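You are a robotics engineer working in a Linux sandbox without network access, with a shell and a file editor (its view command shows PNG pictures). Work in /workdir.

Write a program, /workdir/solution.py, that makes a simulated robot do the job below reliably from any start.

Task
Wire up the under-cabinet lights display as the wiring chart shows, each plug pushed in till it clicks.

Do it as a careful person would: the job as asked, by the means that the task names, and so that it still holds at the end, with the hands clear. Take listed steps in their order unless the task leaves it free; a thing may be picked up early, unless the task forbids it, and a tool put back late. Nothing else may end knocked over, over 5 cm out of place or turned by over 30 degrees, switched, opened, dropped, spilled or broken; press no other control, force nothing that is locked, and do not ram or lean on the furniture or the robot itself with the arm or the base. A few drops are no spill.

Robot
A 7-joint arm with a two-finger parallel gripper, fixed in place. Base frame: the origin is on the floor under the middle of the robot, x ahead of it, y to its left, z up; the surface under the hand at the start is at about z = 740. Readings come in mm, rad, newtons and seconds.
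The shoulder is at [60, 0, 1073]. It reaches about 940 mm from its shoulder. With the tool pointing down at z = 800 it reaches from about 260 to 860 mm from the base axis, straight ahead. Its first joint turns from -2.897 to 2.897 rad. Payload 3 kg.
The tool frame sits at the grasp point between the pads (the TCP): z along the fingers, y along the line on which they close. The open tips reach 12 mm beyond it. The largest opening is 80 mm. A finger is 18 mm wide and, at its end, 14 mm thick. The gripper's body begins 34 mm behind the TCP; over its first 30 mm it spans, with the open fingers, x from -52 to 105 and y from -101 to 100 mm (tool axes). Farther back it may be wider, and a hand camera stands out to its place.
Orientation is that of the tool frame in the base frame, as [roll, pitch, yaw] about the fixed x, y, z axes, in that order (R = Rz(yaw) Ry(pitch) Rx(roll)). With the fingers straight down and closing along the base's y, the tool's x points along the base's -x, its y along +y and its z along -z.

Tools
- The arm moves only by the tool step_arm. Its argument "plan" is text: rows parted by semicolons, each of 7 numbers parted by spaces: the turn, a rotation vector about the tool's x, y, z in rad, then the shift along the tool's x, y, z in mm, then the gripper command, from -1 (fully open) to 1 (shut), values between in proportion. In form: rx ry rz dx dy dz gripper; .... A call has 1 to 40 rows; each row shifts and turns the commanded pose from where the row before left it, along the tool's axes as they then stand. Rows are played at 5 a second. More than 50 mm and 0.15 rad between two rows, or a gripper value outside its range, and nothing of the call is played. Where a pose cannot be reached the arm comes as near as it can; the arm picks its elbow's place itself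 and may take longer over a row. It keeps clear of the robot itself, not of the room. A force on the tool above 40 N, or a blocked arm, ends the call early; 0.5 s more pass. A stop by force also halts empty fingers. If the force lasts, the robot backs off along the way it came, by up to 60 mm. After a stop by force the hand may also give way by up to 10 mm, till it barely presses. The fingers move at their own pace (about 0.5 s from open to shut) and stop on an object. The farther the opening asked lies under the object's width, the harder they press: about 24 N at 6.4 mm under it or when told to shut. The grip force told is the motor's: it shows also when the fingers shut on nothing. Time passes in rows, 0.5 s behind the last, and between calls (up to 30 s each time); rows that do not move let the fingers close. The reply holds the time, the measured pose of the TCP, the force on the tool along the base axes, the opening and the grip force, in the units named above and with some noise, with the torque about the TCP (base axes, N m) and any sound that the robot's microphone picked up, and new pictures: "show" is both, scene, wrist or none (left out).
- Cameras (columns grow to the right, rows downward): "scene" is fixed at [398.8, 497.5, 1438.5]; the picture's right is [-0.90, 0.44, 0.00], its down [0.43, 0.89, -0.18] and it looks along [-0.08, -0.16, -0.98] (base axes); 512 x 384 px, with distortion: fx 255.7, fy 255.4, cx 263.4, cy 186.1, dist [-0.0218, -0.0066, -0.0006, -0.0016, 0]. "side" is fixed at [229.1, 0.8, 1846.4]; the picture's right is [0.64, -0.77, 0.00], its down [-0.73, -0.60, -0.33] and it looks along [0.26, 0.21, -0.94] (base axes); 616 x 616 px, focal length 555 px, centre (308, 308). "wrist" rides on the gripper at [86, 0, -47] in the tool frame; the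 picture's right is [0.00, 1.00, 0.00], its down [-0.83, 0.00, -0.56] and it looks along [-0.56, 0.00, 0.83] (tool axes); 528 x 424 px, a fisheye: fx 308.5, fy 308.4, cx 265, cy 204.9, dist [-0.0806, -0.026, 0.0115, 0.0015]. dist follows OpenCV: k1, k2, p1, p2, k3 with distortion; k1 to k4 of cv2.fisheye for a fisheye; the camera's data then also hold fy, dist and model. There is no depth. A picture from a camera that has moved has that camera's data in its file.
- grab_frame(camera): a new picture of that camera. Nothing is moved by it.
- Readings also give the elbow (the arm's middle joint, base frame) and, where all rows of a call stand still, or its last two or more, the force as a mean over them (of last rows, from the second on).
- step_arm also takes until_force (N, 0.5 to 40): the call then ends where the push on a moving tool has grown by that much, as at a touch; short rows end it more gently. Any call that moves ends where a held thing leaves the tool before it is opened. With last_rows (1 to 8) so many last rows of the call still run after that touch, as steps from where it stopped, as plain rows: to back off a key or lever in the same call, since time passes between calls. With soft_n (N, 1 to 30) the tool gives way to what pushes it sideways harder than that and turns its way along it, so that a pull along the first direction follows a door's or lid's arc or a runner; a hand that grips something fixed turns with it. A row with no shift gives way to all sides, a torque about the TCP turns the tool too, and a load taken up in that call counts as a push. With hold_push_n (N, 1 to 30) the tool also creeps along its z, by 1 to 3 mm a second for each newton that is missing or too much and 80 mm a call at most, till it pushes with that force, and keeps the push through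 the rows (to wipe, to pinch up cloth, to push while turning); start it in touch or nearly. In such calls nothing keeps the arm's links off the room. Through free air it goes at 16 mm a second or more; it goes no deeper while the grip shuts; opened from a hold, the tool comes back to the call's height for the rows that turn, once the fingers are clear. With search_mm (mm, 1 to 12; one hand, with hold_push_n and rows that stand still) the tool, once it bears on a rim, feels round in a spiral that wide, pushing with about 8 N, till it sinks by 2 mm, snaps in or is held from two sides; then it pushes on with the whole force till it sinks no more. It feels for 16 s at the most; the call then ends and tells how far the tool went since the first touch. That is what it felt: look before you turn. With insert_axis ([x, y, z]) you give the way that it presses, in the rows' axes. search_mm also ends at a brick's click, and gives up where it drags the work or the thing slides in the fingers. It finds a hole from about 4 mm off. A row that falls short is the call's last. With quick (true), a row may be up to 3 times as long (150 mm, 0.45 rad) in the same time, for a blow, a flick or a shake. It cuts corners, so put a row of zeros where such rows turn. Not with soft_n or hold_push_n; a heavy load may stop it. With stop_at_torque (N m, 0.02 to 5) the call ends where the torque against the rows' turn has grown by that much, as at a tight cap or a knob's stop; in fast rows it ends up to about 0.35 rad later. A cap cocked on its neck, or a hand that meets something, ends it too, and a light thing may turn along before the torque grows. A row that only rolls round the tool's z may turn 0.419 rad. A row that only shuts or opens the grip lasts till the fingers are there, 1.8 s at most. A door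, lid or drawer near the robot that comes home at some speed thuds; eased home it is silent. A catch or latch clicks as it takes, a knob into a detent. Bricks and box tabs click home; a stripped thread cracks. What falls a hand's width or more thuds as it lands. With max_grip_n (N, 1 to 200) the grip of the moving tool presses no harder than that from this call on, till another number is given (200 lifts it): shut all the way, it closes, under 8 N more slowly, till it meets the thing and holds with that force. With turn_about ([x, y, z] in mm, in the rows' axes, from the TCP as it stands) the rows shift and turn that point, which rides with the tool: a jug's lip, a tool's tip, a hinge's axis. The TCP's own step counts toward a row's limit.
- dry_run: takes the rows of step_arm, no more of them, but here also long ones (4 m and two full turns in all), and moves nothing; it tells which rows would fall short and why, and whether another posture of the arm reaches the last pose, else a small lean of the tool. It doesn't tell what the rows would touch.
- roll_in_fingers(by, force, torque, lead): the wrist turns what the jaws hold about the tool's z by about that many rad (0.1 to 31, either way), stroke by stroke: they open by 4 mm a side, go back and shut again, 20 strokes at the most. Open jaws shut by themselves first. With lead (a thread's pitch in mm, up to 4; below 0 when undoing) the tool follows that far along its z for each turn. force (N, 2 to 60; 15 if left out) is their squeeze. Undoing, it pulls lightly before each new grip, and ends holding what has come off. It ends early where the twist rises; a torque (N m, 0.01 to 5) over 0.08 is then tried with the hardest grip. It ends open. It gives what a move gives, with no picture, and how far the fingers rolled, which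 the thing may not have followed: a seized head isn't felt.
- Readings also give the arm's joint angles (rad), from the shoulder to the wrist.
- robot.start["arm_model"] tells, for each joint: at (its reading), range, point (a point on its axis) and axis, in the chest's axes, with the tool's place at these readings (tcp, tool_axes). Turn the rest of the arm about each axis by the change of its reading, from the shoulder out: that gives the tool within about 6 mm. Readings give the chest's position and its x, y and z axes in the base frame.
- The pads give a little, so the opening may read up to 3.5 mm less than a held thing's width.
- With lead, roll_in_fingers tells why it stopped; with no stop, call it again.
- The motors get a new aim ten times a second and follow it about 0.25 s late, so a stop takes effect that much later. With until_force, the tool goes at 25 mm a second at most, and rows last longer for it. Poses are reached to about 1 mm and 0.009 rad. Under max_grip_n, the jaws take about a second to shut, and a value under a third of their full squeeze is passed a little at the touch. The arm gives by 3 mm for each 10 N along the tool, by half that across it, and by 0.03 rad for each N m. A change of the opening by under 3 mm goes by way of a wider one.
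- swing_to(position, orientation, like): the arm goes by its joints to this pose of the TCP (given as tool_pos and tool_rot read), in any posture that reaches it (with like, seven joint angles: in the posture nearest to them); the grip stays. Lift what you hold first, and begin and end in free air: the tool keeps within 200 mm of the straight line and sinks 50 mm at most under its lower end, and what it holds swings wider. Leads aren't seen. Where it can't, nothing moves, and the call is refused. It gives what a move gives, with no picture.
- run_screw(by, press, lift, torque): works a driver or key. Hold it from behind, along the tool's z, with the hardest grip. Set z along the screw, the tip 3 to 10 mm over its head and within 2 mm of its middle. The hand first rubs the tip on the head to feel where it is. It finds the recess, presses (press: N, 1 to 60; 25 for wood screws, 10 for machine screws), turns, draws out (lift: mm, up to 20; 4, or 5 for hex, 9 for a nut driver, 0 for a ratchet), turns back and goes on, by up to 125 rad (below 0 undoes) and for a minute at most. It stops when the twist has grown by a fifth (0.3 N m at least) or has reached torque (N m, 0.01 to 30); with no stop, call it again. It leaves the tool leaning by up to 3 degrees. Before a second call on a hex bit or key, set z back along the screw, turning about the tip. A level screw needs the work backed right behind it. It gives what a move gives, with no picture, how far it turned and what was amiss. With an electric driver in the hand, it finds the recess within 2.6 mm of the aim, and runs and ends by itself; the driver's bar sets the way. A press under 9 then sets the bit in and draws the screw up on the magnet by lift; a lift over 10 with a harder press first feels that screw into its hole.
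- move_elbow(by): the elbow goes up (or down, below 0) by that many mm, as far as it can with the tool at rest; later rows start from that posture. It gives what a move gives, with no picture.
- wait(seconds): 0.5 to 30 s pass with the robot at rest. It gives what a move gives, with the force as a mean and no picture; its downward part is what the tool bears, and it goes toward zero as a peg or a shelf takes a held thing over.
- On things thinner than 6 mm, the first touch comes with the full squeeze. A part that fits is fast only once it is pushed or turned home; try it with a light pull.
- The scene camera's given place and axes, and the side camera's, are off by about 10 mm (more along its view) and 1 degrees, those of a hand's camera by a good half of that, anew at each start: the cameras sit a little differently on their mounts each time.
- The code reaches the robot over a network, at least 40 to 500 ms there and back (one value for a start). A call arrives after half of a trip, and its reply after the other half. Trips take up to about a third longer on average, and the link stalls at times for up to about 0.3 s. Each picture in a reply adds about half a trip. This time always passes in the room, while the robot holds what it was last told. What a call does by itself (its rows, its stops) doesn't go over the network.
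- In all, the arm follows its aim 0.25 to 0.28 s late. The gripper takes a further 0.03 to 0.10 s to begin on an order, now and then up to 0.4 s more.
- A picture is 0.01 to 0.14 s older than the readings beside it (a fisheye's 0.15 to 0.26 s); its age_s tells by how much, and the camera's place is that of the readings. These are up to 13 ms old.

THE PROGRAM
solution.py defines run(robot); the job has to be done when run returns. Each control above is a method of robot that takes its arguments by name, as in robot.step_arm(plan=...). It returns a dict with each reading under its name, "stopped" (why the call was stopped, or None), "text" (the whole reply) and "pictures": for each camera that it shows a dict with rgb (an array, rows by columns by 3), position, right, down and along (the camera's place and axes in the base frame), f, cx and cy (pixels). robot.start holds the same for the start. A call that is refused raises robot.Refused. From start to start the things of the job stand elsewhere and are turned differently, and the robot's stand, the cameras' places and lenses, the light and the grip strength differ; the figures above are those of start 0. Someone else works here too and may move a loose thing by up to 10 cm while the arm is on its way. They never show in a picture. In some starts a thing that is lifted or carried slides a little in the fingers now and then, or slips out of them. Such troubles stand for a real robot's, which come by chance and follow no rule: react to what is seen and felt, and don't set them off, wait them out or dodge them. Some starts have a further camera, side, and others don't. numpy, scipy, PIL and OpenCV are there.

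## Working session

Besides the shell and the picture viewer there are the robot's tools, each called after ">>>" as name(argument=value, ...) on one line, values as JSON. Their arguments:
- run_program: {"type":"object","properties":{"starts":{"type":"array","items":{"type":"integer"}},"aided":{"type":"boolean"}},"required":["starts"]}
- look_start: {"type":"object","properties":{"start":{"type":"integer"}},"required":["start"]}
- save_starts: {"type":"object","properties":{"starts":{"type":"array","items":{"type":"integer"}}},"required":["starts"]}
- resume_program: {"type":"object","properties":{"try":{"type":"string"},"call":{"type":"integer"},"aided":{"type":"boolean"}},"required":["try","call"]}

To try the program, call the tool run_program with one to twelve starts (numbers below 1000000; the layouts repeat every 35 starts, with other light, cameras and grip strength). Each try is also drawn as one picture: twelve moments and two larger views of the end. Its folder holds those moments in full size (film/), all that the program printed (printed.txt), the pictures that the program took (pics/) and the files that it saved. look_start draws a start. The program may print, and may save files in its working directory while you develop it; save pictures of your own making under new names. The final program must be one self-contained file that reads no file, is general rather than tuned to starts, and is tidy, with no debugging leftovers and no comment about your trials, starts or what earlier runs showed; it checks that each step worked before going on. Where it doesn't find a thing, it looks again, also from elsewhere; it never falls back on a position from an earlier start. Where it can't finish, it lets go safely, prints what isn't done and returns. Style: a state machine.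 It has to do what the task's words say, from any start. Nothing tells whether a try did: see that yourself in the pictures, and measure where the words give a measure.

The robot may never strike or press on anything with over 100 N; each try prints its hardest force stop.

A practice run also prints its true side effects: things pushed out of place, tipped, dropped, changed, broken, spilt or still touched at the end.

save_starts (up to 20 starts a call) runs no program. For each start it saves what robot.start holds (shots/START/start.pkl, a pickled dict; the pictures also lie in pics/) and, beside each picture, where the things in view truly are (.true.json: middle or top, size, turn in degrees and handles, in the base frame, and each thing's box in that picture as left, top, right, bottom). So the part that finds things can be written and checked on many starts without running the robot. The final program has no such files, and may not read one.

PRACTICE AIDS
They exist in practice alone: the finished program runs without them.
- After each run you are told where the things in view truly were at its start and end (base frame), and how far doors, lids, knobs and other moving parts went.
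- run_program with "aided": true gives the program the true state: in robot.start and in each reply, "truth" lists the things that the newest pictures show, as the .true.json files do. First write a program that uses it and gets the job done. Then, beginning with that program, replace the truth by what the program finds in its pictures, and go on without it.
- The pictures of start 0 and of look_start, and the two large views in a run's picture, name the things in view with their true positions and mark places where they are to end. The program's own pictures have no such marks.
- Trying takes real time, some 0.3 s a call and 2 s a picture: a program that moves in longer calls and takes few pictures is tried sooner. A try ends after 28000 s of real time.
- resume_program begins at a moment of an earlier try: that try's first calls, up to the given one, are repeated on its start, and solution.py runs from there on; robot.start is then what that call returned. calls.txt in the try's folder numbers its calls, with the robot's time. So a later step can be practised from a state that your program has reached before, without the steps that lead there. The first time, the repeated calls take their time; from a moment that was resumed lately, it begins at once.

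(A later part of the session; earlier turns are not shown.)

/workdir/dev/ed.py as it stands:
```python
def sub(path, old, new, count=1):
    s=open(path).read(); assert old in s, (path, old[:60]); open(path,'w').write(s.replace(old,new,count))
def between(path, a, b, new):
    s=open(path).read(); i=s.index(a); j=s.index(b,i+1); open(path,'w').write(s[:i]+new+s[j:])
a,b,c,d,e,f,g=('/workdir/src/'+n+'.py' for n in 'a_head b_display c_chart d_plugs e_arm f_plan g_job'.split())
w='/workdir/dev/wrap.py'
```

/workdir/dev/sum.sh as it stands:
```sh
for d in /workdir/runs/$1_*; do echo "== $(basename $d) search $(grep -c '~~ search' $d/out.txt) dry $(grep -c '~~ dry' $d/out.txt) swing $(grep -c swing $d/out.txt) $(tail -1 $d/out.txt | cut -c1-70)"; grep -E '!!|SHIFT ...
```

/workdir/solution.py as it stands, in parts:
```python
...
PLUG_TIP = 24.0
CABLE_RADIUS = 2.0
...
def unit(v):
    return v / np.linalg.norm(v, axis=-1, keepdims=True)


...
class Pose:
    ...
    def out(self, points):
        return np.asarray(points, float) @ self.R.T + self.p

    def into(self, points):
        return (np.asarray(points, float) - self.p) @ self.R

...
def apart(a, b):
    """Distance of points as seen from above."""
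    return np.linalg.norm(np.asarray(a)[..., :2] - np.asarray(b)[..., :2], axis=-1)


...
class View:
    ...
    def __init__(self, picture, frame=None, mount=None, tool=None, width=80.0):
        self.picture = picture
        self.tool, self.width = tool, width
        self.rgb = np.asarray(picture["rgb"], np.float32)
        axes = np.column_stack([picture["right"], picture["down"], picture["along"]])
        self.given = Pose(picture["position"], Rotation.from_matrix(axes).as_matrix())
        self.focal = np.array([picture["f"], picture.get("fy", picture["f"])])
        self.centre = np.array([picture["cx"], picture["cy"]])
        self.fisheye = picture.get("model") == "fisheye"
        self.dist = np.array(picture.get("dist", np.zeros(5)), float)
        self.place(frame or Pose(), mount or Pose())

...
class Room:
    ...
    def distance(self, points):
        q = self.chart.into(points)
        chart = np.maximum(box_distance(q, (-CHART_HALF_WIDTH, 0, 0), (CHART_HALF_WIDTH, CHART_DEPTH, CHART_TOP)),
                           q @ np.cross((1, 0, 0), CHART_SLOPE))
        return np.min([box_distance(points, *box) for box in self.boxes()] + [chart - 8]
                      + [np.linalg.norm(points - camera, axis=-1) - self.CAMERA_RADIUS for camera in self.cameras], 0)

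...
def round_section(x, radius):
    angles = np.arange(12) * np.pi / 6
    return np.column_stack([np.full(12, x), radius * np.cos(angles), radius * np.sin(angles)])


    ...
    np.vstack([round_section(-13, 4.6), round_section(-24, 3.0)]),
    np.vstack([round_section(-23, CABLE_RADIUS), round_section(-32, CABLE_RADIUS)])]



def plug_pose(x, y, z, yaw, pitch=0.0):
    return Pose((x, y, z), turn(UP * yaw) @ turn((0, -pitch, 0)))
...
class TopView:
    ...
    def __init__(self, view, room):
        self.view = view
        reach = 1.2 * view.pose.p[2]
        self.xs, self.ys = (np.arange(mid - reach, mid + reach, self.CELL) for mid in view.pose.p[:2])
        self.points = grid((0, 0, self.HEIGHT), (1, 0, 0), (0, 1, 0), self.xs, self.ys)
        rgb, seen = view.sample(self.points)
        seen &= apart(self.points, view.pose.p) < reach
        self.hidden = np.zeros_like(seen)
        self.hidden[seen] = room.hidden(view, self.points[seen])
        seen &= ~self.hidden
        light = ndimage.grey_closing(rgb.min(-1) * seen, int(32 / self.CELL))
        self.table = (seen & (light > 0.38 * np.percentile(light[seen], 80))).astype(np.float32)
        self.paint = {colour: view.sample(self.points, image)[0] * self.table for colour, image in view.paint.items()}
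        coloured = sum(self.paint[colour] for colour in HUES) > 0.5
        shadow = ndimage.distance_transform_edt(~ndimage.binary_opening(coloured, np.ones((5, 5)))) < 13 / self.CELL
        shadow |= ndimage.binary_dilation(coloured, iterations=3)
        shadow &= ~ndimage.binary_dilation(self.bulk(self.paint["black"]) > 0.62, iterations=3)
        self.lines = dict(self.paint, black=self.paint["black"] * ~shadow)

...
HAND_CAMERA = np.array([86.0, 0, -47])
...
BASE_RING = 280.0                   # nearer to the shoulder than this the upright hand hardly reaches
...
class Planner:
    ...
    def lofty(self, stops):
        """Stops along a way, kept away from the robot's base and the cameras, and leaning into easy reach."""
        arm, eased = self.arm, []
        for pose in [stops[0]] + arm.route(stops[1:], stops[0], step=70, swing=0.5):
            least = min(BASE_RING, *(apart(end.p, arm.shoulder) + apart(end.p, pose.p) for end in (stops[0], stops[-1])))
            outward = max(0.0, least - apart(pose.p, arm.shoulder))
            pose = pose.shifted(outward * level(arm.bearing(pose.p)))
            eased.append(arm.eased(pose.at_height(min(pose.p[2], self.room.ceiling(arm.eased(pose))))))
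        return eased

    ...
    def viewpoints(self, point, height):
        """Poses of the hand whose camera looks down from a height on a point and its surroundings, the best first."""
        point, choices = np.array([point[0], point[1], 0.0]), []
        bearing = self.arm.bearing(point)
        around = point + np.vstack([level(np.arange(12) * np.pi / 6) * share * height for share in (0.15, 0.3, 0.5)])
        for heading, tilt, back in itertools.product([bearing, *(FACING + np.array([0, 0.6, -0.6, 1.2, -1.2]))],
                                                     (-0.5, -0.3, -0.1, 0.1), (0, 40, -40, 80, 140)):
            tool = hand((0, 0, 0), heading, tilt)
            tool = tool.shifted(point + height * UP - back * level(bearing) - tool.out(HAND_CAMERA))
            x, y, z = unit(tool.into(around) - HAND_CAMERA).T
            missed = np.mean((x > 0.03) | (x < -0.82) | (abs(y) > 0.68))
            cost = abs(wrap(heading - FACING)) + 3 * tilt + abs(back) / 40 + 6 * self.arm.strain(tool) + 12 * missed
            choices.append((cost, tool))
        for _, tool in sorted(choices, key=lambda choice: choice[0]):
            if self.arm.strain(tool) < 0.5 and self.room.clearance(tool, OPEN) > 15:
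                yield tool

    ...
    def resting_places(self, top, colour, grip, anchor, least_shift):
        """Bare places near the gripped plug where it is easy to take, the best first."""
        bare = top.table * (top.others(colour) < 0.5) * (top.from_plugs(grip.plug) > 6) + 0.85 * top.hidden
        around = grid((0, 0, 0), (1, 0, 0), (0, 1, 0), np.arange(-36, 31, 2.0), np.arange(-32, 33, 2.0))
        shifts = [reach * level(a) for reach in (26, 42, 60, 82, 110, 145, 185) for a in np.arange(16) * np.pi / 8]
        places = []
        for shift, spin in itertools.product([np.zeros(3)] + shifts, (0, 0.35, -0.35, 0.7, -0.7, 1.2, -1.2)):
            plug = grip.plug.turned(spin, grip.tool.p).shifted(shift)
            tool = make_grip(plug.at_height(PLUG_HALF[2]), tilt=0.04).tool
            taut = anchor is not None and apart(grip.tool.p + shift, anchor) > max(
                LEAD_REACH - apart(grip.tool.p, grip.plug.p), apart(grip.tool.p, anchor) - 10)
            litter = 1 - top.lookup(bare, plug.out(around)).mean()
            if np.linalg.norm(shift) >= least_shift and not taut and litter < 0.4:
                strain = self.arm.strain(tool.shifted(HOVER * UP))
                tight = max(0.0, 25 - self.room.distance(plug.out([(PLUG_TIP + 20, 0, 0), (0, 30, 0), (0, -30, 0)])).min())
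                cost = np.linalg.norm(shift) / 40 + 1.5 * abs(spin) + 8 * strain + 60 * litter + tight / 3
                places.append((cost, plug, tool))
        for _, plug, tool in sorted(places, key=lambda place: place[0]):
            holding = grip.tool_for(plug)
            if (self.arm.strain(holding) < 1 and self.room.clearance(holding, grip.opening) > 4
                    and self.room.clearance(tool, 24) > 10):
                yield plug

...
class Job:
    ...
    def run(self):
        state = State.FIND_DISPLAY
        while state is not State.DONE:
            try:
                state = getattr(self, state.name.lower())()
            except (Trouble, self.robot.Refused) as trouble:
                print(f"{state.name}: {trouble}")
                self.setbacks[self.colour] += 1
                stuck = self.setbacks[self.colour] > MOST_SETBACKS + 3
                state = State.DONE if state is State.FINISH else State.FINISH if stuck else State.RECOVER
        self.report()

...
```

View /workdir/v/a.png

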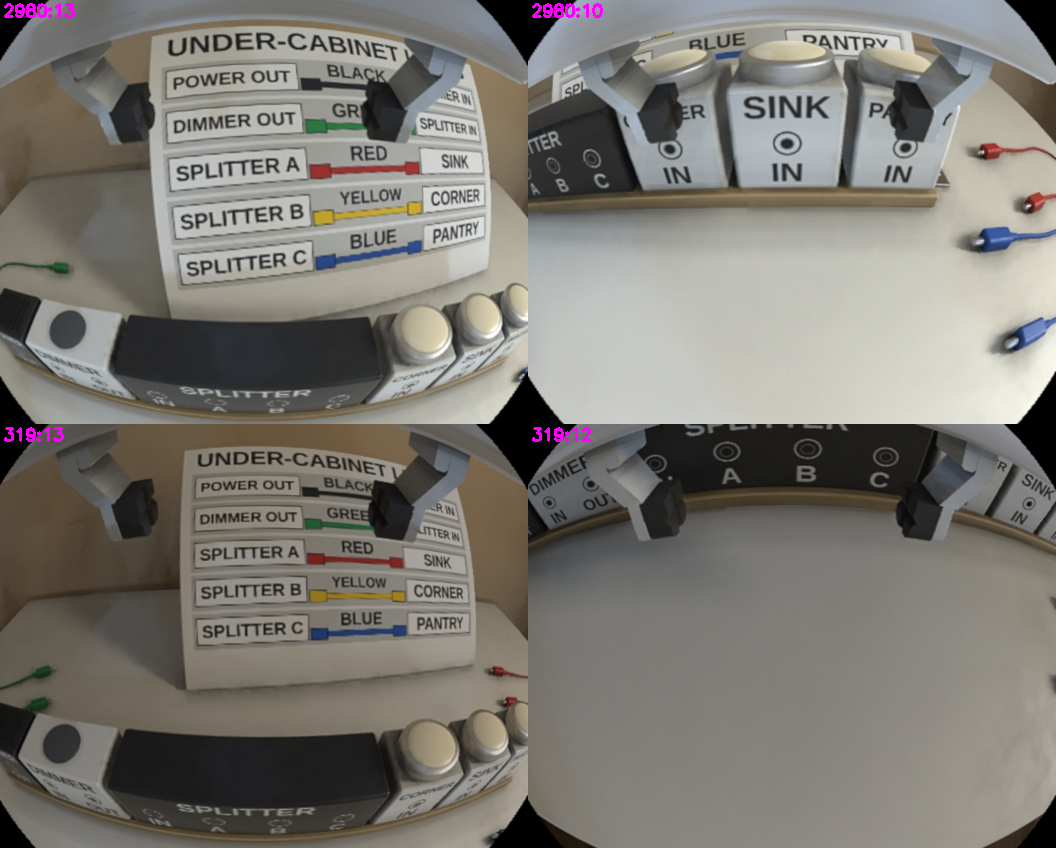

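```bash
cd /workdir && PYTHONPATH=dev python3 - <<'E'
from ed import *
sub(a,"        self.picture = picture\n","")
sub(d,"round_section(-32, CABLE_RADIUS)])]\n\n\n\n","round_section(-32, CABLE_RADIUS)])]\n\n\n")
sub(f,"""        arm, eased = self.arm, []
""","""        arm, ends, eased = self.arm, (stops[0].p, stops[-1].p), []
""")
sub(f,"least = min(BASE_RING, *(apart(end.p, arm.shoulder) + apart(end.p, pose.p) for end in (stops[0], stops[-1])))","least = min(BASE_RING, *(apart(end, arm.shoulder) + apart(end, pose.p) for end in ends))")
sub(f,"x, y, z = unit(tool.into(around) - HAND_CAMERA).T","x, y, _ = unit(tool.into(around) - HAND_CAMERA).T")
sub(f,"""                tight = max(0.0, 25 - self.room.distance(plug.out([(PLUG_TIP + 20, 0, 0), (0, 30, 0), (0, -30, 0)])).min())
""","""                elbow_room = plug.out([(PLUG_TIP + 20, 0, 0), (0, 30, 0), (0, -30, 0)])
                tight = max(0.0, 25 - self.room.distance(elbow_room).min())
""".replace("elbow_room","margin"))
E
grep -n "\.picture\b" dev/*.py | head; cat src/*.py dev/wrap.py > solution.py && python3 -m py_compile solution.py && python3 -c "
import random
random.seed(5)
print([l+35*random.randrange(3,28000) for l in (18,19,21,22,23,24,25,27,28,29,30,33)])"
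```

```text
dev/exp2.py:9:        v=View(r['pictures'][c],arm.frame,arm.mount,arm.pose,arm.width); log['views'].append((tag,dict(arm.reply,truth=r['truth']),v.picture)); return v
dev/exp_collect.py:7:        v=arm.look(); log['views'].append((tag,arm.reply,v.picture)); return v
[714508, 293074, 850836, 411307, 912088, 791969, 965220, 848672, 747908, 608014, 33385, 963898]
```

>>> run_program(starts=[714508,293074,850836,411307,912088,791969,965220,848672,747908,608014,33385,963898])

```text
start 714508: the program ran to its end; ended at 853 s after 459 calls; force stops 0; side effects: none; picture: runs/029_start714508/film.png
truly, at the start (base frame, mm): black lead middle [474.0, 342.0, 743.0]; black plug middle [492.0, 235.0, 746.0], turned 170.0 degrees; black plug middle [421.0, 247.0, 746.0], turned 170.0 degrees; green lead middle [624.0, 242.0, 743.0]; green plug middle [697.0, 160.0, 746.0], turned -158.0 degrees; green plug middle [630.0, 133.0, 746.0], turned -158.0 degrees; red lead middle [552.0, -577.0, 743.0]; red plug middle [566.0, -468.0, 746.0], turned -26.0 degrees; red plug middle [631.0, -500.0, 746.0], turned -26.0 degrees; yellow lead middle [400.0, 214.0, 743.0]; yellow plug middle [414.0, 105.0, 746.0], turned 168.0 degrees; yellow plug middle [343.0, 120.0, 746.0], turned 168.0 degrees; blue lead middle [292.0, -523.0, 743.0]; blue plug middle [316.0, -416.0, 746.0], turned -32.0 degrees; blue plug middle [377.0, -454.0, 746.0], turned -32.0 degrees
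truly, at the end (base frame, mm): black lead middle [374.0, 100.0, 764.0]; black plug middle [466.0, 62.0, 785.0], turned -90.0 degrees; black plug middle [466.0, 125.0, 784.0], turned -90.0 degrees; green lead middle [366.0, -17.0, 762.0]; green plug middle [465.0, 11.0, 784.0], turned -90.0 degrees; green plug middle [466.0, -42.0, 785.0], turned -90.0 degrees; red lead middle [382.0, -195.0, 761.0]; red plug middle [466.0, -87.0, 784.0], turned -91.0 degrees; red plug middle [466.0, -304.0, 785.0], turned -90.0 degrees; yellow lead middle [367.0, -186.0, 762.0]; yellow plug middle [466.0, -132.0, 785.0], turned -90.0 degrees; yellow plug middle [466.0, -238.0, 785.0], turned -91.0 degrees; blue lead middle [376.0, -273.0, 762.0]; blue plug middle [466.0, -177.0, 785.0], turned -90.0 degrees; blue plug middle [466.0, -370.0, 785.0], turned -90.0 degrees; wiring chart middle [706.0, -125.0, 873.0], turned -92.0 degrees

start 293074: the program ran to its end; ended at 769 s after 467 calls; force stops 0; side effects: none; picture: runs/029_start293074/film.png
truly, at the start (base frame, mm): black lead middle [425.0, 419.0, 743.0]; black plug middle [494.0, 334.0, 746.0], turned -160.0 degrees; black plug middle [426.0, 310.0, 746.0], turned -160.0 degrees; green lead middle [690.0, 329.0, 743.0]; green plug middle [697.0, 220.0, 746.0], turned 164.0 degrees; green plug middle [628.0, 239.0, 746.0], turned 164.0 degrees; red lead middle [574.0, -454.0, 743.0]; red plug middle [596.0, -348.0, 746.0], turned -31.0 degrees; red plug middle [658.0, -385.0, 746.0], turned -31.0 degrees; yellow lead middle [330.0, 288.0, 743.0]; yellow plug middle [420.0, 226.0, 746.0], turned -144.0 degrees; yellow plug middle [362.0, 184.0, 746.0], turned -144.0 degrees; blue lead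 middle [428.0, -479.0, 743.0]; blue plug middle [351.0, -401.0, 746.0], turned 25.0 degrees; blue plug middle [417.0, -371.0, 746.0], turned 25.0 degrees
truly, at the end (base frame, mm): black lead middle [366.0, 142.0, 763.0]; black plug middle [466.0, 175.0, 785.0], turned -90.0 degrees; black plug middle [466.0, 112.0, 785.0], turned -90.0 degrees; green lead middle [366.0, 33.0, 763.0]; green plug middle [466.0, 62.0, 785.0], turned -90.0 degrees; green plug middle [466.0, 8.0, 785.0], turned -90.0 degrees; red lead middle [382.0, -146.0, 762.0]; red plug middle [466.0, -37.0, 785.0], turned -90.0 degrees; red plug middle [466.0, -254.0, 785.0], turned -90.0 degrees; yellow lead middle [367.0, -136.0, 762.0]; yellow plug middle [466.0, -82.0, 785.0], turned -90.0 degrees; yellow plug middle [466.0, -188.0, 785.0], turned -90.0 degrees; blue lead middle [377.0, -223.0, 762.0]; blue plug middle [466.0, -127.0, 785.0], turned -90.0 degrees; blue plug middle [466.0, -320.0, 785.0], turned -90.0 degrees; wiring chart middle [729.0, -79.0, 873.0], turned -104.0 degrees

start 850836: the program ran to its end; ended at 681 s after 447 calls; force stops 0; side effects: none; picture: runs/029_start850836/film.png
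truly, at the start (base frame, mm): black lead middle [91.0, 638.0, 743.0]; black plug middle [172.0, 564.0, 746.0], turned -151.0 degrees; black plug middle [109.0, 530.0, 746.0], turned -151.0 degrees; green lead middle [201.0, 713.0, 743.0]; green plug middle [276.0, 634.0, 746.0], turned -156.0 degrees; green plug middle [211.0, 604.0, 746.0], turned -156.0 degrees; red lead middle [833.0, 179.0, 743.0]; red plug middle [726.0, 162.0, 746.0], turned 80.0 degrees; red plug middle [739.0, 233.0, 746.0], turned 80.0 degrees; yellow lead middle [177.0, 462.0, 743.0]; yellow plug middle [273.0, 410.0, 746.0], turned -138.0 degrees; yellow plug middle [220.0, 362.0, 746.0], turned -138.0 degrees; blue lead middle [743.0, -14.0, 743.0]; blue plug middle [641.0, 25.0, 746.0], turned 50.0 degrees; blue plug middle [688.0, 80.0, 746.0], turned 50.0 degrees
truly, at the end (base frame, mm): black lead middle [193.0, 395.0, 762.0]; black plug middle [241.0, 488.0, 785.0], turned -45.0 degrees; black plug middle [286.0, 443.0, 784.0], turned -45.0 degrees; green lead middle [270.0, 317.0, 762.0]; green plug middle [321.0, 408.0, 785.0], turned -46.0 degrees; green plug middle [359.0, 370.0, 784.0], turned -45.0 degrees; red lead middle [408.0, 201.0, 760.0]; red plug middle [391.0, 338.0, 784.0], turned -45.0 degrees; red plug middle [544.0, 185.0, 784.0], turned -45.0 degrees; yellow lead middle [391.0, 199.0, 763.0]; yellow plug middle [423.0, 307.0, 785.0], turned -45.0 degrees; yellow plug middle [498.0, 232.0, 785.0], turned -45.0 degrees; blue lead middle [460.0, 144.0, 763.0]; blue plug middle [454.0, 275.0, 785.0], turned -45.0 degrees; blue plug middle [591.0, 138.0, 785.0], turned -45.0 degrees; wiring chart middle [575.0, 522.0, 873.0], turned -27.0 degrees

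start 411307: the program ran to its end; ended at 703 s after 469 calls; force stops 0; side effects: none; picture: runs/029_start411307/film.png
truly, at the start (base frame, mm): black lead middle [535.0, 337.0, 744.0]; black plug middle [565.0, 232.0, 746.0], turned 177.0 degrees; black plug middle [493.0, 236.0, 746.0], turned 177.0 degrees; green lead middle [572.0, 339.0, 743.0]; green plug middle [604.0, 234.0, 746.0], turned 178.0 degrees; green plug middle [532.0, 237.0, 746.0], turned 178.0 degrees; red lead middle [530.0, -596.0, 743.0]; red plug middle [512.0, -488.0, 746.0], turned -10.0 degrees; red plug middle [583.0, -500.0, 746.0], turned -10.0 degrees; yellow lead middle [335.0, 243.0, 743.0]; yellow plug middle [370.0, 139.0, 746.0], turned 179.0 degrees; yellow plug middle [298.0, 140.0, 746.0], turned 179.0 degrees; blue lead middle [375.0, -488.0, 743.0]; blue plug middle [336.0, -387.0, 746.0], turned 1.0 degrees; blue plug middle [408.0, -385.0, 746.0], turned 1.0 degrees; wiring chart middle [704.0, -17.0, 873.0], turned -91.0 degrees
truly, at the end (base frame, mm): black lead middle [366.0, 92.0, 763.0]; black plug middle [466.0, 125.0, 785.0], turned -90.0 degrees; black plug middle [466.0, 61.0, 785.0], turned -90.0 degrees; green lead middle [366.0, -13.0, 763.0]; green plug middle [466.0, 11.0, 785.0], turned -90.0 degrees; green plug middle [466.0, -42.0, 785.0], turned -90.0 degrees; red lead middle [382.0, -196.0, 762.0]; red plug middle [466.0, -87.0, 785.0], turned -90.0 degrees; red plug middle [466.0, -304.0, 785.0], turned -90.0 degrees; yellow lead middle [367.0, -186.0, 762.0]; yellow plug middle [466.0, -132.0, 784.0], turned -90.0 degrees; yellow plug middle [466.0, -238.0, 785.0], turned -90.0 degrees; blue lead middle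 [377.0, -273.0, 762.0]; blue plug middle [466.0, -177.0, 785.0], turned -90.0 degrees; blue plug middle [466.0, -370.0, 785.0], turned -90.0 degrees; wiring chart middle [704.0, -17.0, 873.0], turned -91.0 degrees

start 912088: the program ran to its end; ended at 676 s after 468 calls; force stops 0; side effects: none; picture: runs/029_start912088/film.png
truly, at the start (base frame, mm): black lead middle [479.0, 416.0, 743.0]; black plug middle [488.0, 307.0, 746.0], turned 165.0 degrees; black plug middle [418.0, 325.0, 746.0], turned 165.0 degrees; green lead middle [641.0, 335.0, 743.0]; green plug middle [643.0, 226.0, 746.0], turned 162.0 degrees; green plug middle [575.0, 248.0, 746.0], turned 162.0 degrees; red lead middle [545.0, -524.0, 743.0]; red plug middle [567.0, -417.0, 746.0], turned -31.0 degrees; red plug middle [629.0, -454.0, 746.0], turned -31.0 degrees; yellow lead middle [369.0, 263.0, 743.0]; yellow plug middle [437.0, 177.0, 746.0], turned -161.0 degrees; yellow plug middle [369.0, 154.0, 746.0], turned -161.0 degrees; blue lead middle [328.0, -527.0, 743.0]; blue plug middle [344.0, -419.0, 746.0], turned -28.0 degrees; blue plug middle [407.0, -453.0, 746.0], turned -28.0 degrees; wiring chart middle [779.0, -59.0, 873.0], turned -95.0 degrees
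truly, at the end (base frame, mm): black lead middle [366.0, 143.0, 763.0]; black plug middle [466.0, 175.0, 785.0], turned -90.0 degrees; black plug middle [466.0, 112.0, 785.0], turned -90.0 degrees; green lead middle [366.0, 32.0, 764.0]; green plug middle [466.0, 61.0, 785.0], turned -90.0 degrees; green plug middle [466.0, 8.0, 786.0], turned -90.0 degrees; red lead middle [381.0, -146.0, 761.0]; red plug middle [465.0, -37.0, 784.0], turned -90.0 degrees; red plug middle [466.0, -254.0, 785.0], turned -90.0 degrees; yellow lead middle [367.0, -136.0, 763.0]; yellow plug middle [466.0, -82.0, 785.0], turned -90.0 degrees; yellow plug middle [466.0, -188.0, 785.0], turned -90.0 degrees; blue lead middle [376.0, -224.0, 760.0]; blue plug middle [465.0, -127.0, 784.0], turned -89.0 degrees; blue plug middle [465.0, -320.0, 784.0], turned -90.0 degrees; wiring chart middle [779.0, -59.0, 873.0], turned -95.0 degrees

start 791969: the program ran to its end; ended at 792 s after 482 calls; force stops 0; side effects: none; picture: runs/029_start791969/film.png
truly, at the start (base frame, mm): black lead middle [428.0, 328.0, 743.0]; black plug middle [441.0, 271.0, 746.0], turned -146.0 degrees; black plug middle [382.0, 231.0, 746.0], turned -146.0 degrees; green lead middle [721.0, 436.0, 743.0]; green plug middle [774.0, 340.0, 746.0], turned -170.0 degrees; green plug middle [703.0, 328.0, 746.0], turned -170.0 degrees; red lead middle [499.0, -450.0, 743.0]; red plug middle [513.0, -342.0, 746.0], turned -27.0 degrees; red plug middle [578.0, -374.0, 746.0], turned -27.0 degrees; yellow lead middle [417.0, 491.0, 743.0]; yellow plug middle [435.0, 383.0, 746.0], turned 170.0 degrees; yellow plug middle [364.0, 395.0, 746.0], turned 170.0 degrees; blue lead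 middle [429.0, -262.0, 743.0]; blue plug middle [353.0, -185.0, 746.0], turned 25.0 degrees; blue plug middle [418.0, -154.0, 746.0], turned 25.0 degrees; wiring chart middle [781.0, 45.0, 873.0], turned -100.0 degrees
truly, at the end (base frame, mm): black lead middle [451.0, 295.0, 763.0]; black plug middle [516.0, 275.0, 785.0], turned -90.0 degrees; black plug middle [516.0, 212.0, 784.0], turned -90.0 degrees; green lead middle [416.0, 136.0, 763.0]; green plug middle [516.0, 162.0, 784.0], turned -90.0 degrees; green plug middle [516.0, 108.0, 785.0], turned -90.0 degrees; red lead middle [431.0, -46.0, 762.0]; red plug middle [516.0, 63.0, 785.0], turned -90.0 degrees; red plug middle [516.0, -154.0, 785.0], turned -90.0 degrees; yellow lead middle [417.0, -36.0, 762.0]; yellow plug middle [516.0, 18.0, 785.0], turned -90.0 degrees; yellow plug middle [516.0, -88.0, 785.0], turned -90.0 degrees; blue lead middle [427.0, -123.0, 762.0]; blue plug middle [516.0, -27.0, 785.0], turned -90.0 degrees; blue plug middle [516.0, -220.0, 785.0], turned -90.0 degrees; wiring chart middle [781.0, 45.0, 873.0], turned -100.0 degrees

start 965220: the program ran to its end; ended at 850 s after 470 calls; force stops 0; side effects: none; picture: runs/029_start965220/film.png
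truly, at the start (base frame, mm): black lead middle [521.0, 350.0, 743.0]; black plug middle [566.0, 251.0, 746.0], turned -175.0 degrees; black plug middle [496.0, 244.0, 746.0], turned -174.0 degrees; green lead middle [610.0, 284.0, 743.0]; green plug middle [657.0, 186.0, 746.0], turned -173.0 degrees; green plug middle [586.0, 176.0, 746.0], turned -176.0 degrees; red lead middle [549.0, -567.0, 743.0]; red plug middle [580.0, -463.0, 746.0], turned -36.0 degrees; red plug middle [639.0, -504.0, 746.0], turned -35.0 degrees; yellow lead middle [405.0, 286.0, 743.0]; yellow plug middle [447.0, 185.0, 746.0], turned -177.0 degrees; yellow plug middle [376.0, 181.0, 746.0], turned -177.0 degrees; blue lead middle [471.0, -610.0, 744.0]; blue plug middle [416.0, -512.0, 746.0], turned 15.0 degrees; blue plug middle [487.0, -507.0, 747.0], turned 11.0 degrees; wiring chart middle [766.0, -232.0, 873.0], turned -101.0 degrees
truly, at the end (base frame, mm): black lead middle [366.0, 94.0, 763.0]; black plug middle [466.0, 125.0, 785.0], turned -90.0 degrees; black plug middle [466.0, 62.0, 785.0], turned -90.0 degrees; green lead middle [366.0, -16.0, 763.0]; green plug middle [466.0, 12.0, 785.0], turned -90.0 degrees; green plug middle [466.0, -42.0, 785.0], turned -90.0 degrees; red lead middle [381.0, -197.0, 764.0]; red plug middle [466.0, -87.0, 785.0], turned -90.0 degrees; red plug middle [466.0, -304.0, 785.0], turned -89.0 degrees; yellow lead middle [367.0, -184.0, 763.0]; yellow plug middle [466.0, -132.0, 785.0], turned -90.0 degrees; yellow plug middle [466.0, -238.0, 785.0], turned -91.0 degrees; blue lead middle [377.0, -273.0, 762.0]; blue plug middle [466.0, -177.0, 785.0], turned -90.0 degrees; blue plug middle [466.0, -370.0, 785.0], turned -90.0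 degrees; wiring chart middle [766.0, -232.0, 873.0], turned -101.0 degrees

start 848672: the program ran to its end; ended at 713 s after 461 calls; force stops 0; side effects: none; picture: runs/029_start848672/film.png
truly, at the start (base frame, mm): black lead middle [126.0, 585.0, 743.0]; black plug middle [210.0, 515.0, 746.0], turned -149.0 degrees; black plug middle [148.0, 478.0, 746.0], turned -149.0 degrees; green lead middle [119.0, 787.0, 743.0]; green plug middle [223.0, 753.0, 746.0], turned -127.0 degrees; green plug middle [179.0, 695.0, 746.0], turned -127.0 degrees; red lead middle [627.0, 139.0, 743.0]; red plug middle [513.0, 151.0, 746.0], turned 40.0 degrees; red plug middle [569.0, 196.0, 746.0], turned 40.0 degrees; yellow lead middle [77.0, 667.0, 743.0]; yellow plug middle [155.0, 590.0, 747.0], turned -155.0 degrees; yellow plug middle [90.0, 558.0, 746.0], turned -154.0 degrees; blue lead middle [695.0, 49.0, 743.0]; blue plug middle [586.0, 57.0, 746.0], turned 67.0 degrees; blue plug middle [615.0, 123.0, 746.0], turned 67.0 degrees; wiring chart middle [603.0, 569.0, 873.0], turned -40.0 degrees
truly, at the end (base frame, mm): black lead middle [193.0, 466.0, 764.0]; black plug middle [241.0, 559.0, 785.0], turned -45.0 degrees; black plug middle [286.0, 514.0, 785.0], turned -45.0 degrees; green lead middle [269.0, 390.0, 764.0]; green plug middle [321.0, 479.0, 785.0], turned -46.0 degrees; green plug middle [359.0, 441.0, 785.0], turned -45.0 degrees; red lead middle [423.0, 270.0, 763.0]; red plug middle [391.0, 409.0, 785.0], turned -45.0 degrees; red plug middle [544.0, 256.0, 785.0], turned -45.0 degrees; yellow lead middle [390.0, 270.0, 762.0]; yellow plug middle [423.0, 377.0, 785.0], turned -45.0 degrees; yellow plug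 middle [497.0, 302.0, 784.0], turned -45.0 degrees; blue lead middle [460.0, 214.0, 761.0]; blue plug middle [454.0, 345.0, 784.0], turned -45.0 degrees; blue plug middle [591.0, 209.0, 785.0], turned -44.0 degrees; wiring chart middle [603.0, 569.0, 873.0], turned -40.0 degrees

start 747908: the program ran to its end; ended at 660 s after 459 calls; force stops 0; side effects: none; picture: runs/029_start747908/film.png
truly, at the start (base frame, mm): black lead middle [16.0, 566.0, 743.0]; black plug middle [121.0, 534.0, 746.0], turned -126.0 degrees; black plug middle [78.0, 476.0, 747.0], turned -126.0 degrees; green lead middle [203.0, 713.0, 743.0]; green plug middle [277.0, 633.0, 746.0], turned -157.0 degrees; green plug middle [211.0, 604.0, 746.0], turned -157.0 degrees; red lead middle [801.0, 65.0, 743.0]; red plug middle [692.0, 71.0, 746.0], turned 68.0 degrees; red plug middle [719.0, 137.0, 746.0], turned 68.0 degrees; yellow lead middle [124.0, 425.0, 743.0]; yellow plug middle [228.0, 432.0, 746.0], turned -107.0 degrees; yellow plug middle [207.0, 363.0, 746.0], turned -107.0 degrees; blue lead middle [650.0, -6.0, 743.0]; blue plug middle [542.0, 2.0, 746.0], turned 66.0 degrees; blue plug middle [570.0, 68.0, 746.0], turned 66.0 degrees; wiring chart middle [642.0, 545.0, 873.0], turned -45.0 degrees
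truly, at the end (base frame, mm): black lead middle [194.0, 395.0, 763.0]; black plug middle [241.0, 488.0, 785.0], turned -45.0 degrees; black plug middle [286.0, 443.0, 784.0], turned -45.0 degrees; green lead middle [270.0, 318.0, 763.0]; green plug middle [321.0, 408.0, 785.0], turned -45.0 degrees; green plug middle [359.0, 370.0, 785.0], turned -45.0 degrees; red lead middle [409.0, 202.0, 761.0]; red plug middle [391.0, 338.0, 785.0], turned -45.0 degrees; red plug middle [544.0, 185.0, 784.0], turned -45.0 degrees; yellow lead middle [394.0, 202.0, 762.0]; yellow plug middle [423.0, 306.0, 784.0], turned -45.0 degrees; yellow plug middle [498.0, 232.0, 785.0], turned -45.0 degrees; blue lead middle [460.0, 144.0, 761.0]; blue plug middle [455.0, 275.0, 785.0], turned -45.0 degrees; blue plug middle [591.0, 138.0, 784.0], turned -45.0 degrees; wiring chart middle [642.0, 545.0, 873.0], turned -45.0 degrees

start 608014: the program ran to its end; ended at 697 s after 451 calls; force stops 0; side effects: none; picture: runs/029_start608014/film.png
truly, at the start (base frame, mm): black lead middle [44.0, 673.0, 744.0]; black plug middle [130.0, 606.0, 746.0], turned -147.0 degrees; black plug middle [70.0, 567.0, 746.0], turned -147.0 degrees; green lead middle [105.0, 761.0, 743.0]; green plug middle [207.0, 722.0, 746.0], turned -130.0 degrees; green plug middle [160.0, 667.0, 746.0], turned -130.0 degrees; red lead middle [775.0, 111.0, 743.0]; red plug middle [668.0, 129.0, 746.0], turned 61.0 degrees; red plug middle [703.0, 192.0, 746.0], turned 61.0 degrees; yellow lead middle [46.0, 592.0, 743.0]; yellow plug middle [138.0, 533.0, 746.0], turned -142.0 degrees; yellow plug middle [81.0, 488.0, 746.0], turned -142.0 degrees; blue lead middle [486.0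, 34.0, 743.0]; blue plug middle [406.0, 108.0, 746.0], turned 28.0 degrees; blue plug middle [469.0, 142.0, 746.0], turned 28.0 degrees
truly, at the end (base frame, mm): black lead middle [156.0, 432.0, 763.0]; black plug middle [206.0, 524.0, 785.0], turned -45.0 degrees; black plug middle [251.0, 479.0, 785.0], turned -45.0 degrees; green lead middle [241.0, 355.0, 764.0]; green plug middle [324.0, 405.0, 785.0], turned -45.0 degrees; green plug middle [286.0, 443.0, 785.0], turned -45.0 degrees; red lead middle [373.0, 238.0, 762.0]; red plug middle [355.0, 374.0, 785.0], turned -45.0 degrees; red plug middle [509.0, 220.0, 785.0], turned -45.0 degrees; yellow lead middle [356.0, 235.0, 762.0]; yellow plug middle [387.0, 342.0, 785.0], turned -45.0 degrees; yellow plug middle [462.0, 267.0, 785.0], turned -44.0 degrees; blue lead middle [424.0, 179.0, 763.0]; blue plug middle [419.0, 310.0, 785.0], turned -45.0 degrees; blue plug middle [556.0, 174.0, 785.0], turned -45.0 degrees; wiring chart middle [506.0, 576.0, 873.0], turned -29.0 degrees

start 33385: the program ran to its end; ended at 719 s after 468 calls; force stops 0; side effects: none; picture: runs/029_start33385/film.png
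truly, at the start (base frame, mm): black lead middle [404.0, 504.0, 743.0]; black plug middle [463.0, 412.0, 746.0], turned -166.0 degrees; black plug middle [391.0, 394.0, 746.0], turned -165.0 degrees; green lead middle [610.0, 536.0, 743.0]; green plug middle [635.0, 430.0, 746.0], turned 174.0 degrees; green plug middle [564.0, 437.0, 746.0], turned 174.0 degrees; red lead middle [582.0, -458.0, 743.0]; red plug middle [534.0, -359.0, 746.0], turned 7.0 degrees; red plug middle [606.0, -351.0, 746.0], turned 7.0 degrees; yellow lead middle [363.0, 419.0, 744.0]; yellow plug middle [425.0, 330.0, 746.0], turned -166.0 degrees; yellow plug middle [356.0, 308.0, 746.0], turned -167.0 degrees; blue lead middle [437.0, -332.0, 743.0]; blue plug middle [357.0, -258.0, 746.0], turned 28.0 degrees; blue plug middle [421.0, -224.0, 746.0], turned 28.0 degrees; wiring chart middle [737.0, 45.0, 873.0], turned -97.0 degrees
truly, at the end (base frame, mm): black lead middle [415.0, 242.0, 761.0]; black plug middle [515.0, 275.0, 784.0], turned -90.0 degrees; black plug middle [515.0, 212.0, 784.0], turned -90.0 degrees; green lead middle [416.0, 133.0, 763.0]; green plug middle [516.0, 162.0, 785.0], turned -90.0 degrees; green plug middle [516.0, 108.0, 784.0], turned -90.0 degrees; red lead middle [431.0, -47.0, 762.0]; red plug middle [516.0, 63.0, 785.0], turned -89.0 degrees; red plug middle [516.0, -154.0, 785.0], turned -90.0 degrees; yellow lead middle [417.0, -35.0, 763.0]; yellow plug middle [516.0, 18.0, 785.0], turned -90.0 degrees; yellow plug middle [516.0, -88.0, 785.0], turned -90.0 degrees; blue lead middle [427.0, -123.0, 761.0]; blue plug middle [515.0, -27.0, 784.0], turned -90.0 degrees; blue plug middle [516.0, -220.0, 785.0], turned -90.0 degrees; wiring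 chart middle [737.0, 45.0, 873.0], turned -97.0 degrees

start 963898: the program ran to its end; ended at 859 s after 502 calls; force stops 0; side effects: none; picture: runs/029_start963898/film.png
truly, at the start (base frame, mm): black lead middle [358.0, 267.0, 743.0]; black plug middle [380.0, 196.0, 746.0], turned -151.0 degrees; black plug middle [317.0, 162.0, 746.0], turned -151.0 degrees; green lead middle [520.0, 245.0, 743.0]; green plug middle [603.0, 177.0, 746.0], turned -146.0 degrees; green plug middle [544.0, 137.0, 746.0], turned -146.0 degrees; red lead middle [478.0, -527.0, 743.0]; red plug middle [444.0, -424.0, 746.0], turned -1.0 degrees; red plug middle [516.0, -425.0, 746.0], turned -1.0 degrees; yellow lead middle [314.0, 350.0, 743.0]; yellow plug middle [333.0, 243.0, 746.0], turned 171.0 degrees; yellow plug middle [262.0, 254.0, 746.0], turned 171.0 degrees; blue lead middle [272.0, -477.0, 743.0]; blue plug middle [250.0, -370.0, 746.0], turned -8.0 degrees; blue plug middle [321.0, -380.0, 746.0], turned -8.0 degrees; wiring chart middle [661.0, -189.0, 873.0], turned -92.0 degrees
truly, at the end (base frame, mm): black lead middle [345.0, 192.0, 763.0]; black plug middle [416.0, 175.0, 785.0], turned -90.0 degrees; black plug middle [416.0, 112.0, 785.0], turned -90.0 degrees; green lead middle [323.0, 26.0, 761.0]; green plug middle [416.0, 8.0, 785.0], turned -90.0 degrees; green plug middle [415.0, 61.0, 784.0], turned -90.0 degrees; red lead middle [332.0, -146.0, 760.0]; red plug middle [416.0, -37.0, 785.0], turned -90.0 degrees; red plug middle [416.0, -254.0, 784.0], turned -90.0 degrees; yellow lead middle [329.0, -134.0, 764.0]; yellow plug middle [416.0, -188.0, 785.0], turned -90.0 degrees; yellow plug middle [415.0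, -82.0, 784.0], turned -90.0 degrees; blue lead middle [327.0, -223.0, 762.0]; blue plug middle [416.0, -127.0, 785.0], turned -90.0 degrees; blue plug middle [416.0, -320.0, 785.0], turned -90.0 degrees; wiring chart middle [661.0, -189.0, 873.0], turned -92.0 degrees
```

```bash
cd /workdir && bash dev/sum.sh 029 170 25; cat dev/faults.py
```

```text
== 029_start293074 search 0 dry 0 swing 4 !! Done: all leads are plugged in as the chart shows.
== 029_start33385 search 2 dry 0 swing 3 !! Done: all leads are plugged in as the chart shows.
== 029_start411307 search 0 dry 0 swing 4 !! Done: all leads are plugged in as the chart shows.
== 029_start608014 search 1 dry 0 swing 3 !! Done: all leads are plugged in as the chart shows.
== 029_start714508 search 2 dry 0 swing 2 !! Done: all leads are plugged in as the chart shows.
== 029_start747908 search 0 dry 0 swing 2 !! Done: all leads are plugged in as the chart shows.
== 029_start791969 search 3 dry 0 swing 2 !! Done: all leads are plugged in as the chart shows.
593 v59 choose_shift black->0 None skew 0.00 tilt -0.00 z 12 cost 2 SHIFT th 4 at [ -9 -97. 12.9] to (-54 -104 6|140 -0)
== 029_start848672 search 0 dry 0 swing 3 !! Done: all leads are plugged in as the chart shows.
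== 029_start850836 search 1 dry 0 swing 2 !! Done: all leads are plugged in as the chart shows.
== 029_start912088 search 1 dry 0 swing 4 !! Done: all leads are plugged in as the chart shows.
== 029_start963898 search 1 dry 0 swing 3 !! Done: all leads are plugged in as the chart shows.
438 v46 choose_shift green->3 (-1, 73, -109) skew 0.55 tilt 0.30 z 16 cost 3 SHIFT th 13 at [ 39 115 16.7] to (-62 156 6|65 0)
540 v52 choose_shift green->2 None skew 0.30 tilt -0.55 z 17 cost 6 SHIFT th 13 at [ 96 -99 17.5] to (70 -125 6|-131 -0)
== 029_start965220 search 1 dry 0 swing 5 !! Done: all leads are plugged in as the chart shows.

# ---- fault injection (development only)
def _inject():
    import random
    st={'rng':None,'n':0}
    bl,ca,pi,init=Job.bring_lead,Job.carry,Job.push_in,Job.__init__
    def _init(s,r):
        init(s,r); st['rng']=random.Random(int(sum(r.start['tool_pos'])*10)+SEED)
    def drop(s,ways,lo,hi):
        poses=next(iter(ways)); k=max(1,int(len(poses)*st['rng'].uniform(lo,hi)))
        s.arm.play(poses[:k]); s.arm.open_to(24); s.arm.open_to(0); st['n']+=1
        raise Trouble(f'INJECTED drop at {s.arm.pose.p.round()}')
    def _bl(s):
        if st['n']<5 and st['rng'].random()<0.35: drop(s,s.planner.hanging_ways(s.grip,s.landing,s.arm.aim),0.05,1)
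        return bl(s)
    def _ca(s):
        u=st['rng'].random()
        if st['n']<5 and u<0.17: drop(s,s.planner.carry_ways(s.grip,s.socket,s.arm.aim),0.3,1)
        r=ca(s)
        if st['n']<5 and u>0.9:
            st['n']+=1; print('INJECTED miss'); s.arm.move(s.arm.aim.shifted((0,0,16)))
        return r
    Job.bring_lead,Job.carry,Job.__init__=_bl,_ca,_init
SEED=1
_inject()
```

View /workdir/runs/029_start963898/film.png

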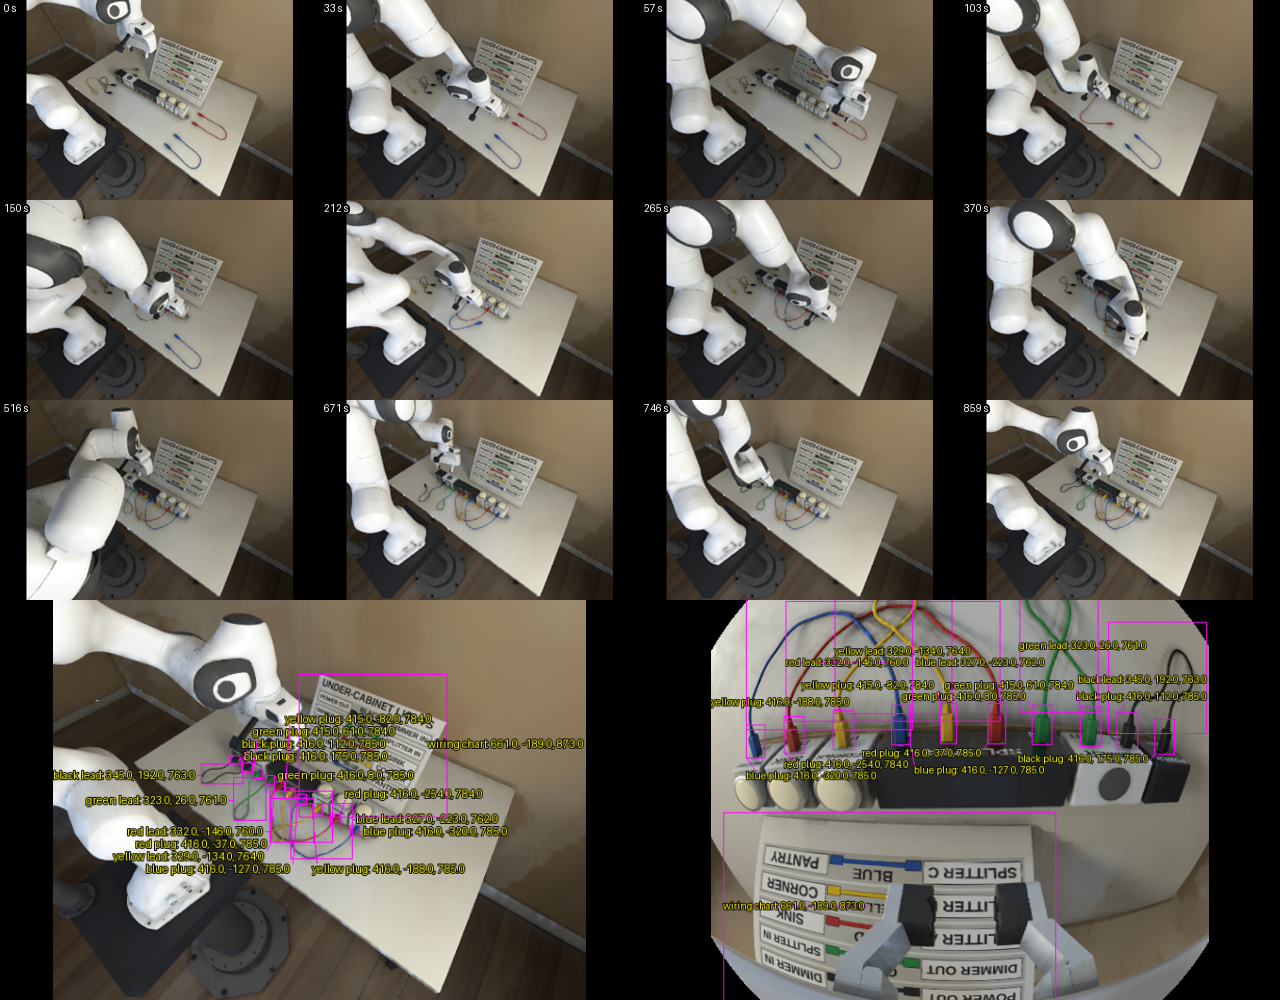

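```bash
cd /workdir && PYTHONPATH=dev python3 - <<'E'
from ed import *
sub(g,"            except (Trouble, self.robot.Refused) as trouble:\n","            except (Trouble, self.robot.Refused, ValueError) as trouble:    # ValueError: a picture that no fit can use\n")
sub(d,"        seen &= ~self.hidden\n","        seen &= ~self.hidden\n        if not seen.any():\n            raise ValueError(\"the picture shows nothing of the table\")\n")
E
cat src/*.py > solution.py && python3 -m py_compile solution.py && awk 'length>120{print FNR": "length}' solution.py; grep -nE "open\(|pickle|truth|imwrite|start [0-9]|trial|TODO" solution.py; wc -l solution.py; python3 -c "
import random
random.seed(11)
print([l+35*random.randrange(3,28000) for l in (34,8,31,2,3,9,14,15,20,26,32,5)])"
```

```text
516:    """The pixels around a plug in one view, to compare with the plug's outline in trial poses."""
557:        def errors(trial):
558:            off = outline.cover(plug_pose(*trial), softness) - outline.paint
559:            return np.r_[off, 4 * (trial[2] - PLUG_HALF[2]), 120 * trial[4]]
1718 solution.py
[518944, 642083, 896066, 534137, 518283, 582514, 673764, 217890, 211875, 922101, 587227, 545725]
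```

```bash
cd /workdir && sed -i 's/in trial poses/in candidate poses/; s/\btrial\b/pose/g' src/d_plugs.py && cat src/*.py > solution.py && python3 -m py_compile solution.py && sed -n 548,563p solution.py
```

```text
def fit_plug(view, colour, guess):
    """Fits a plug that lies on the table to its outline. Returns the overlap and the pose."""
    x = np.array([*guess.p[:2], PLUG_HALF[2], guess.yaw, 0.0])
    for margin, softness in ((7.0, 1.2), (4.0, 0.0)):
        outline = Outline(view, colour, plug_pose(*x), margin)
        if outline.visible < 0.45:
            return 0.0, guess

        def errors(pose):
            off = outline.cover(plug_pose(*pose), softness) - outline.paint
            return np.r_[off, 4 * (pose[2] - PLUG_HALF[2]), 120 * pose[4]]

        x = least_squares(errors, x, x_scale=(1, 1, 1, 0.05, 0.05), max_nfev=12, ftol=1e-3).x
    return outline.overlap(plug_pose(*x)), plug_pose(*x)
```

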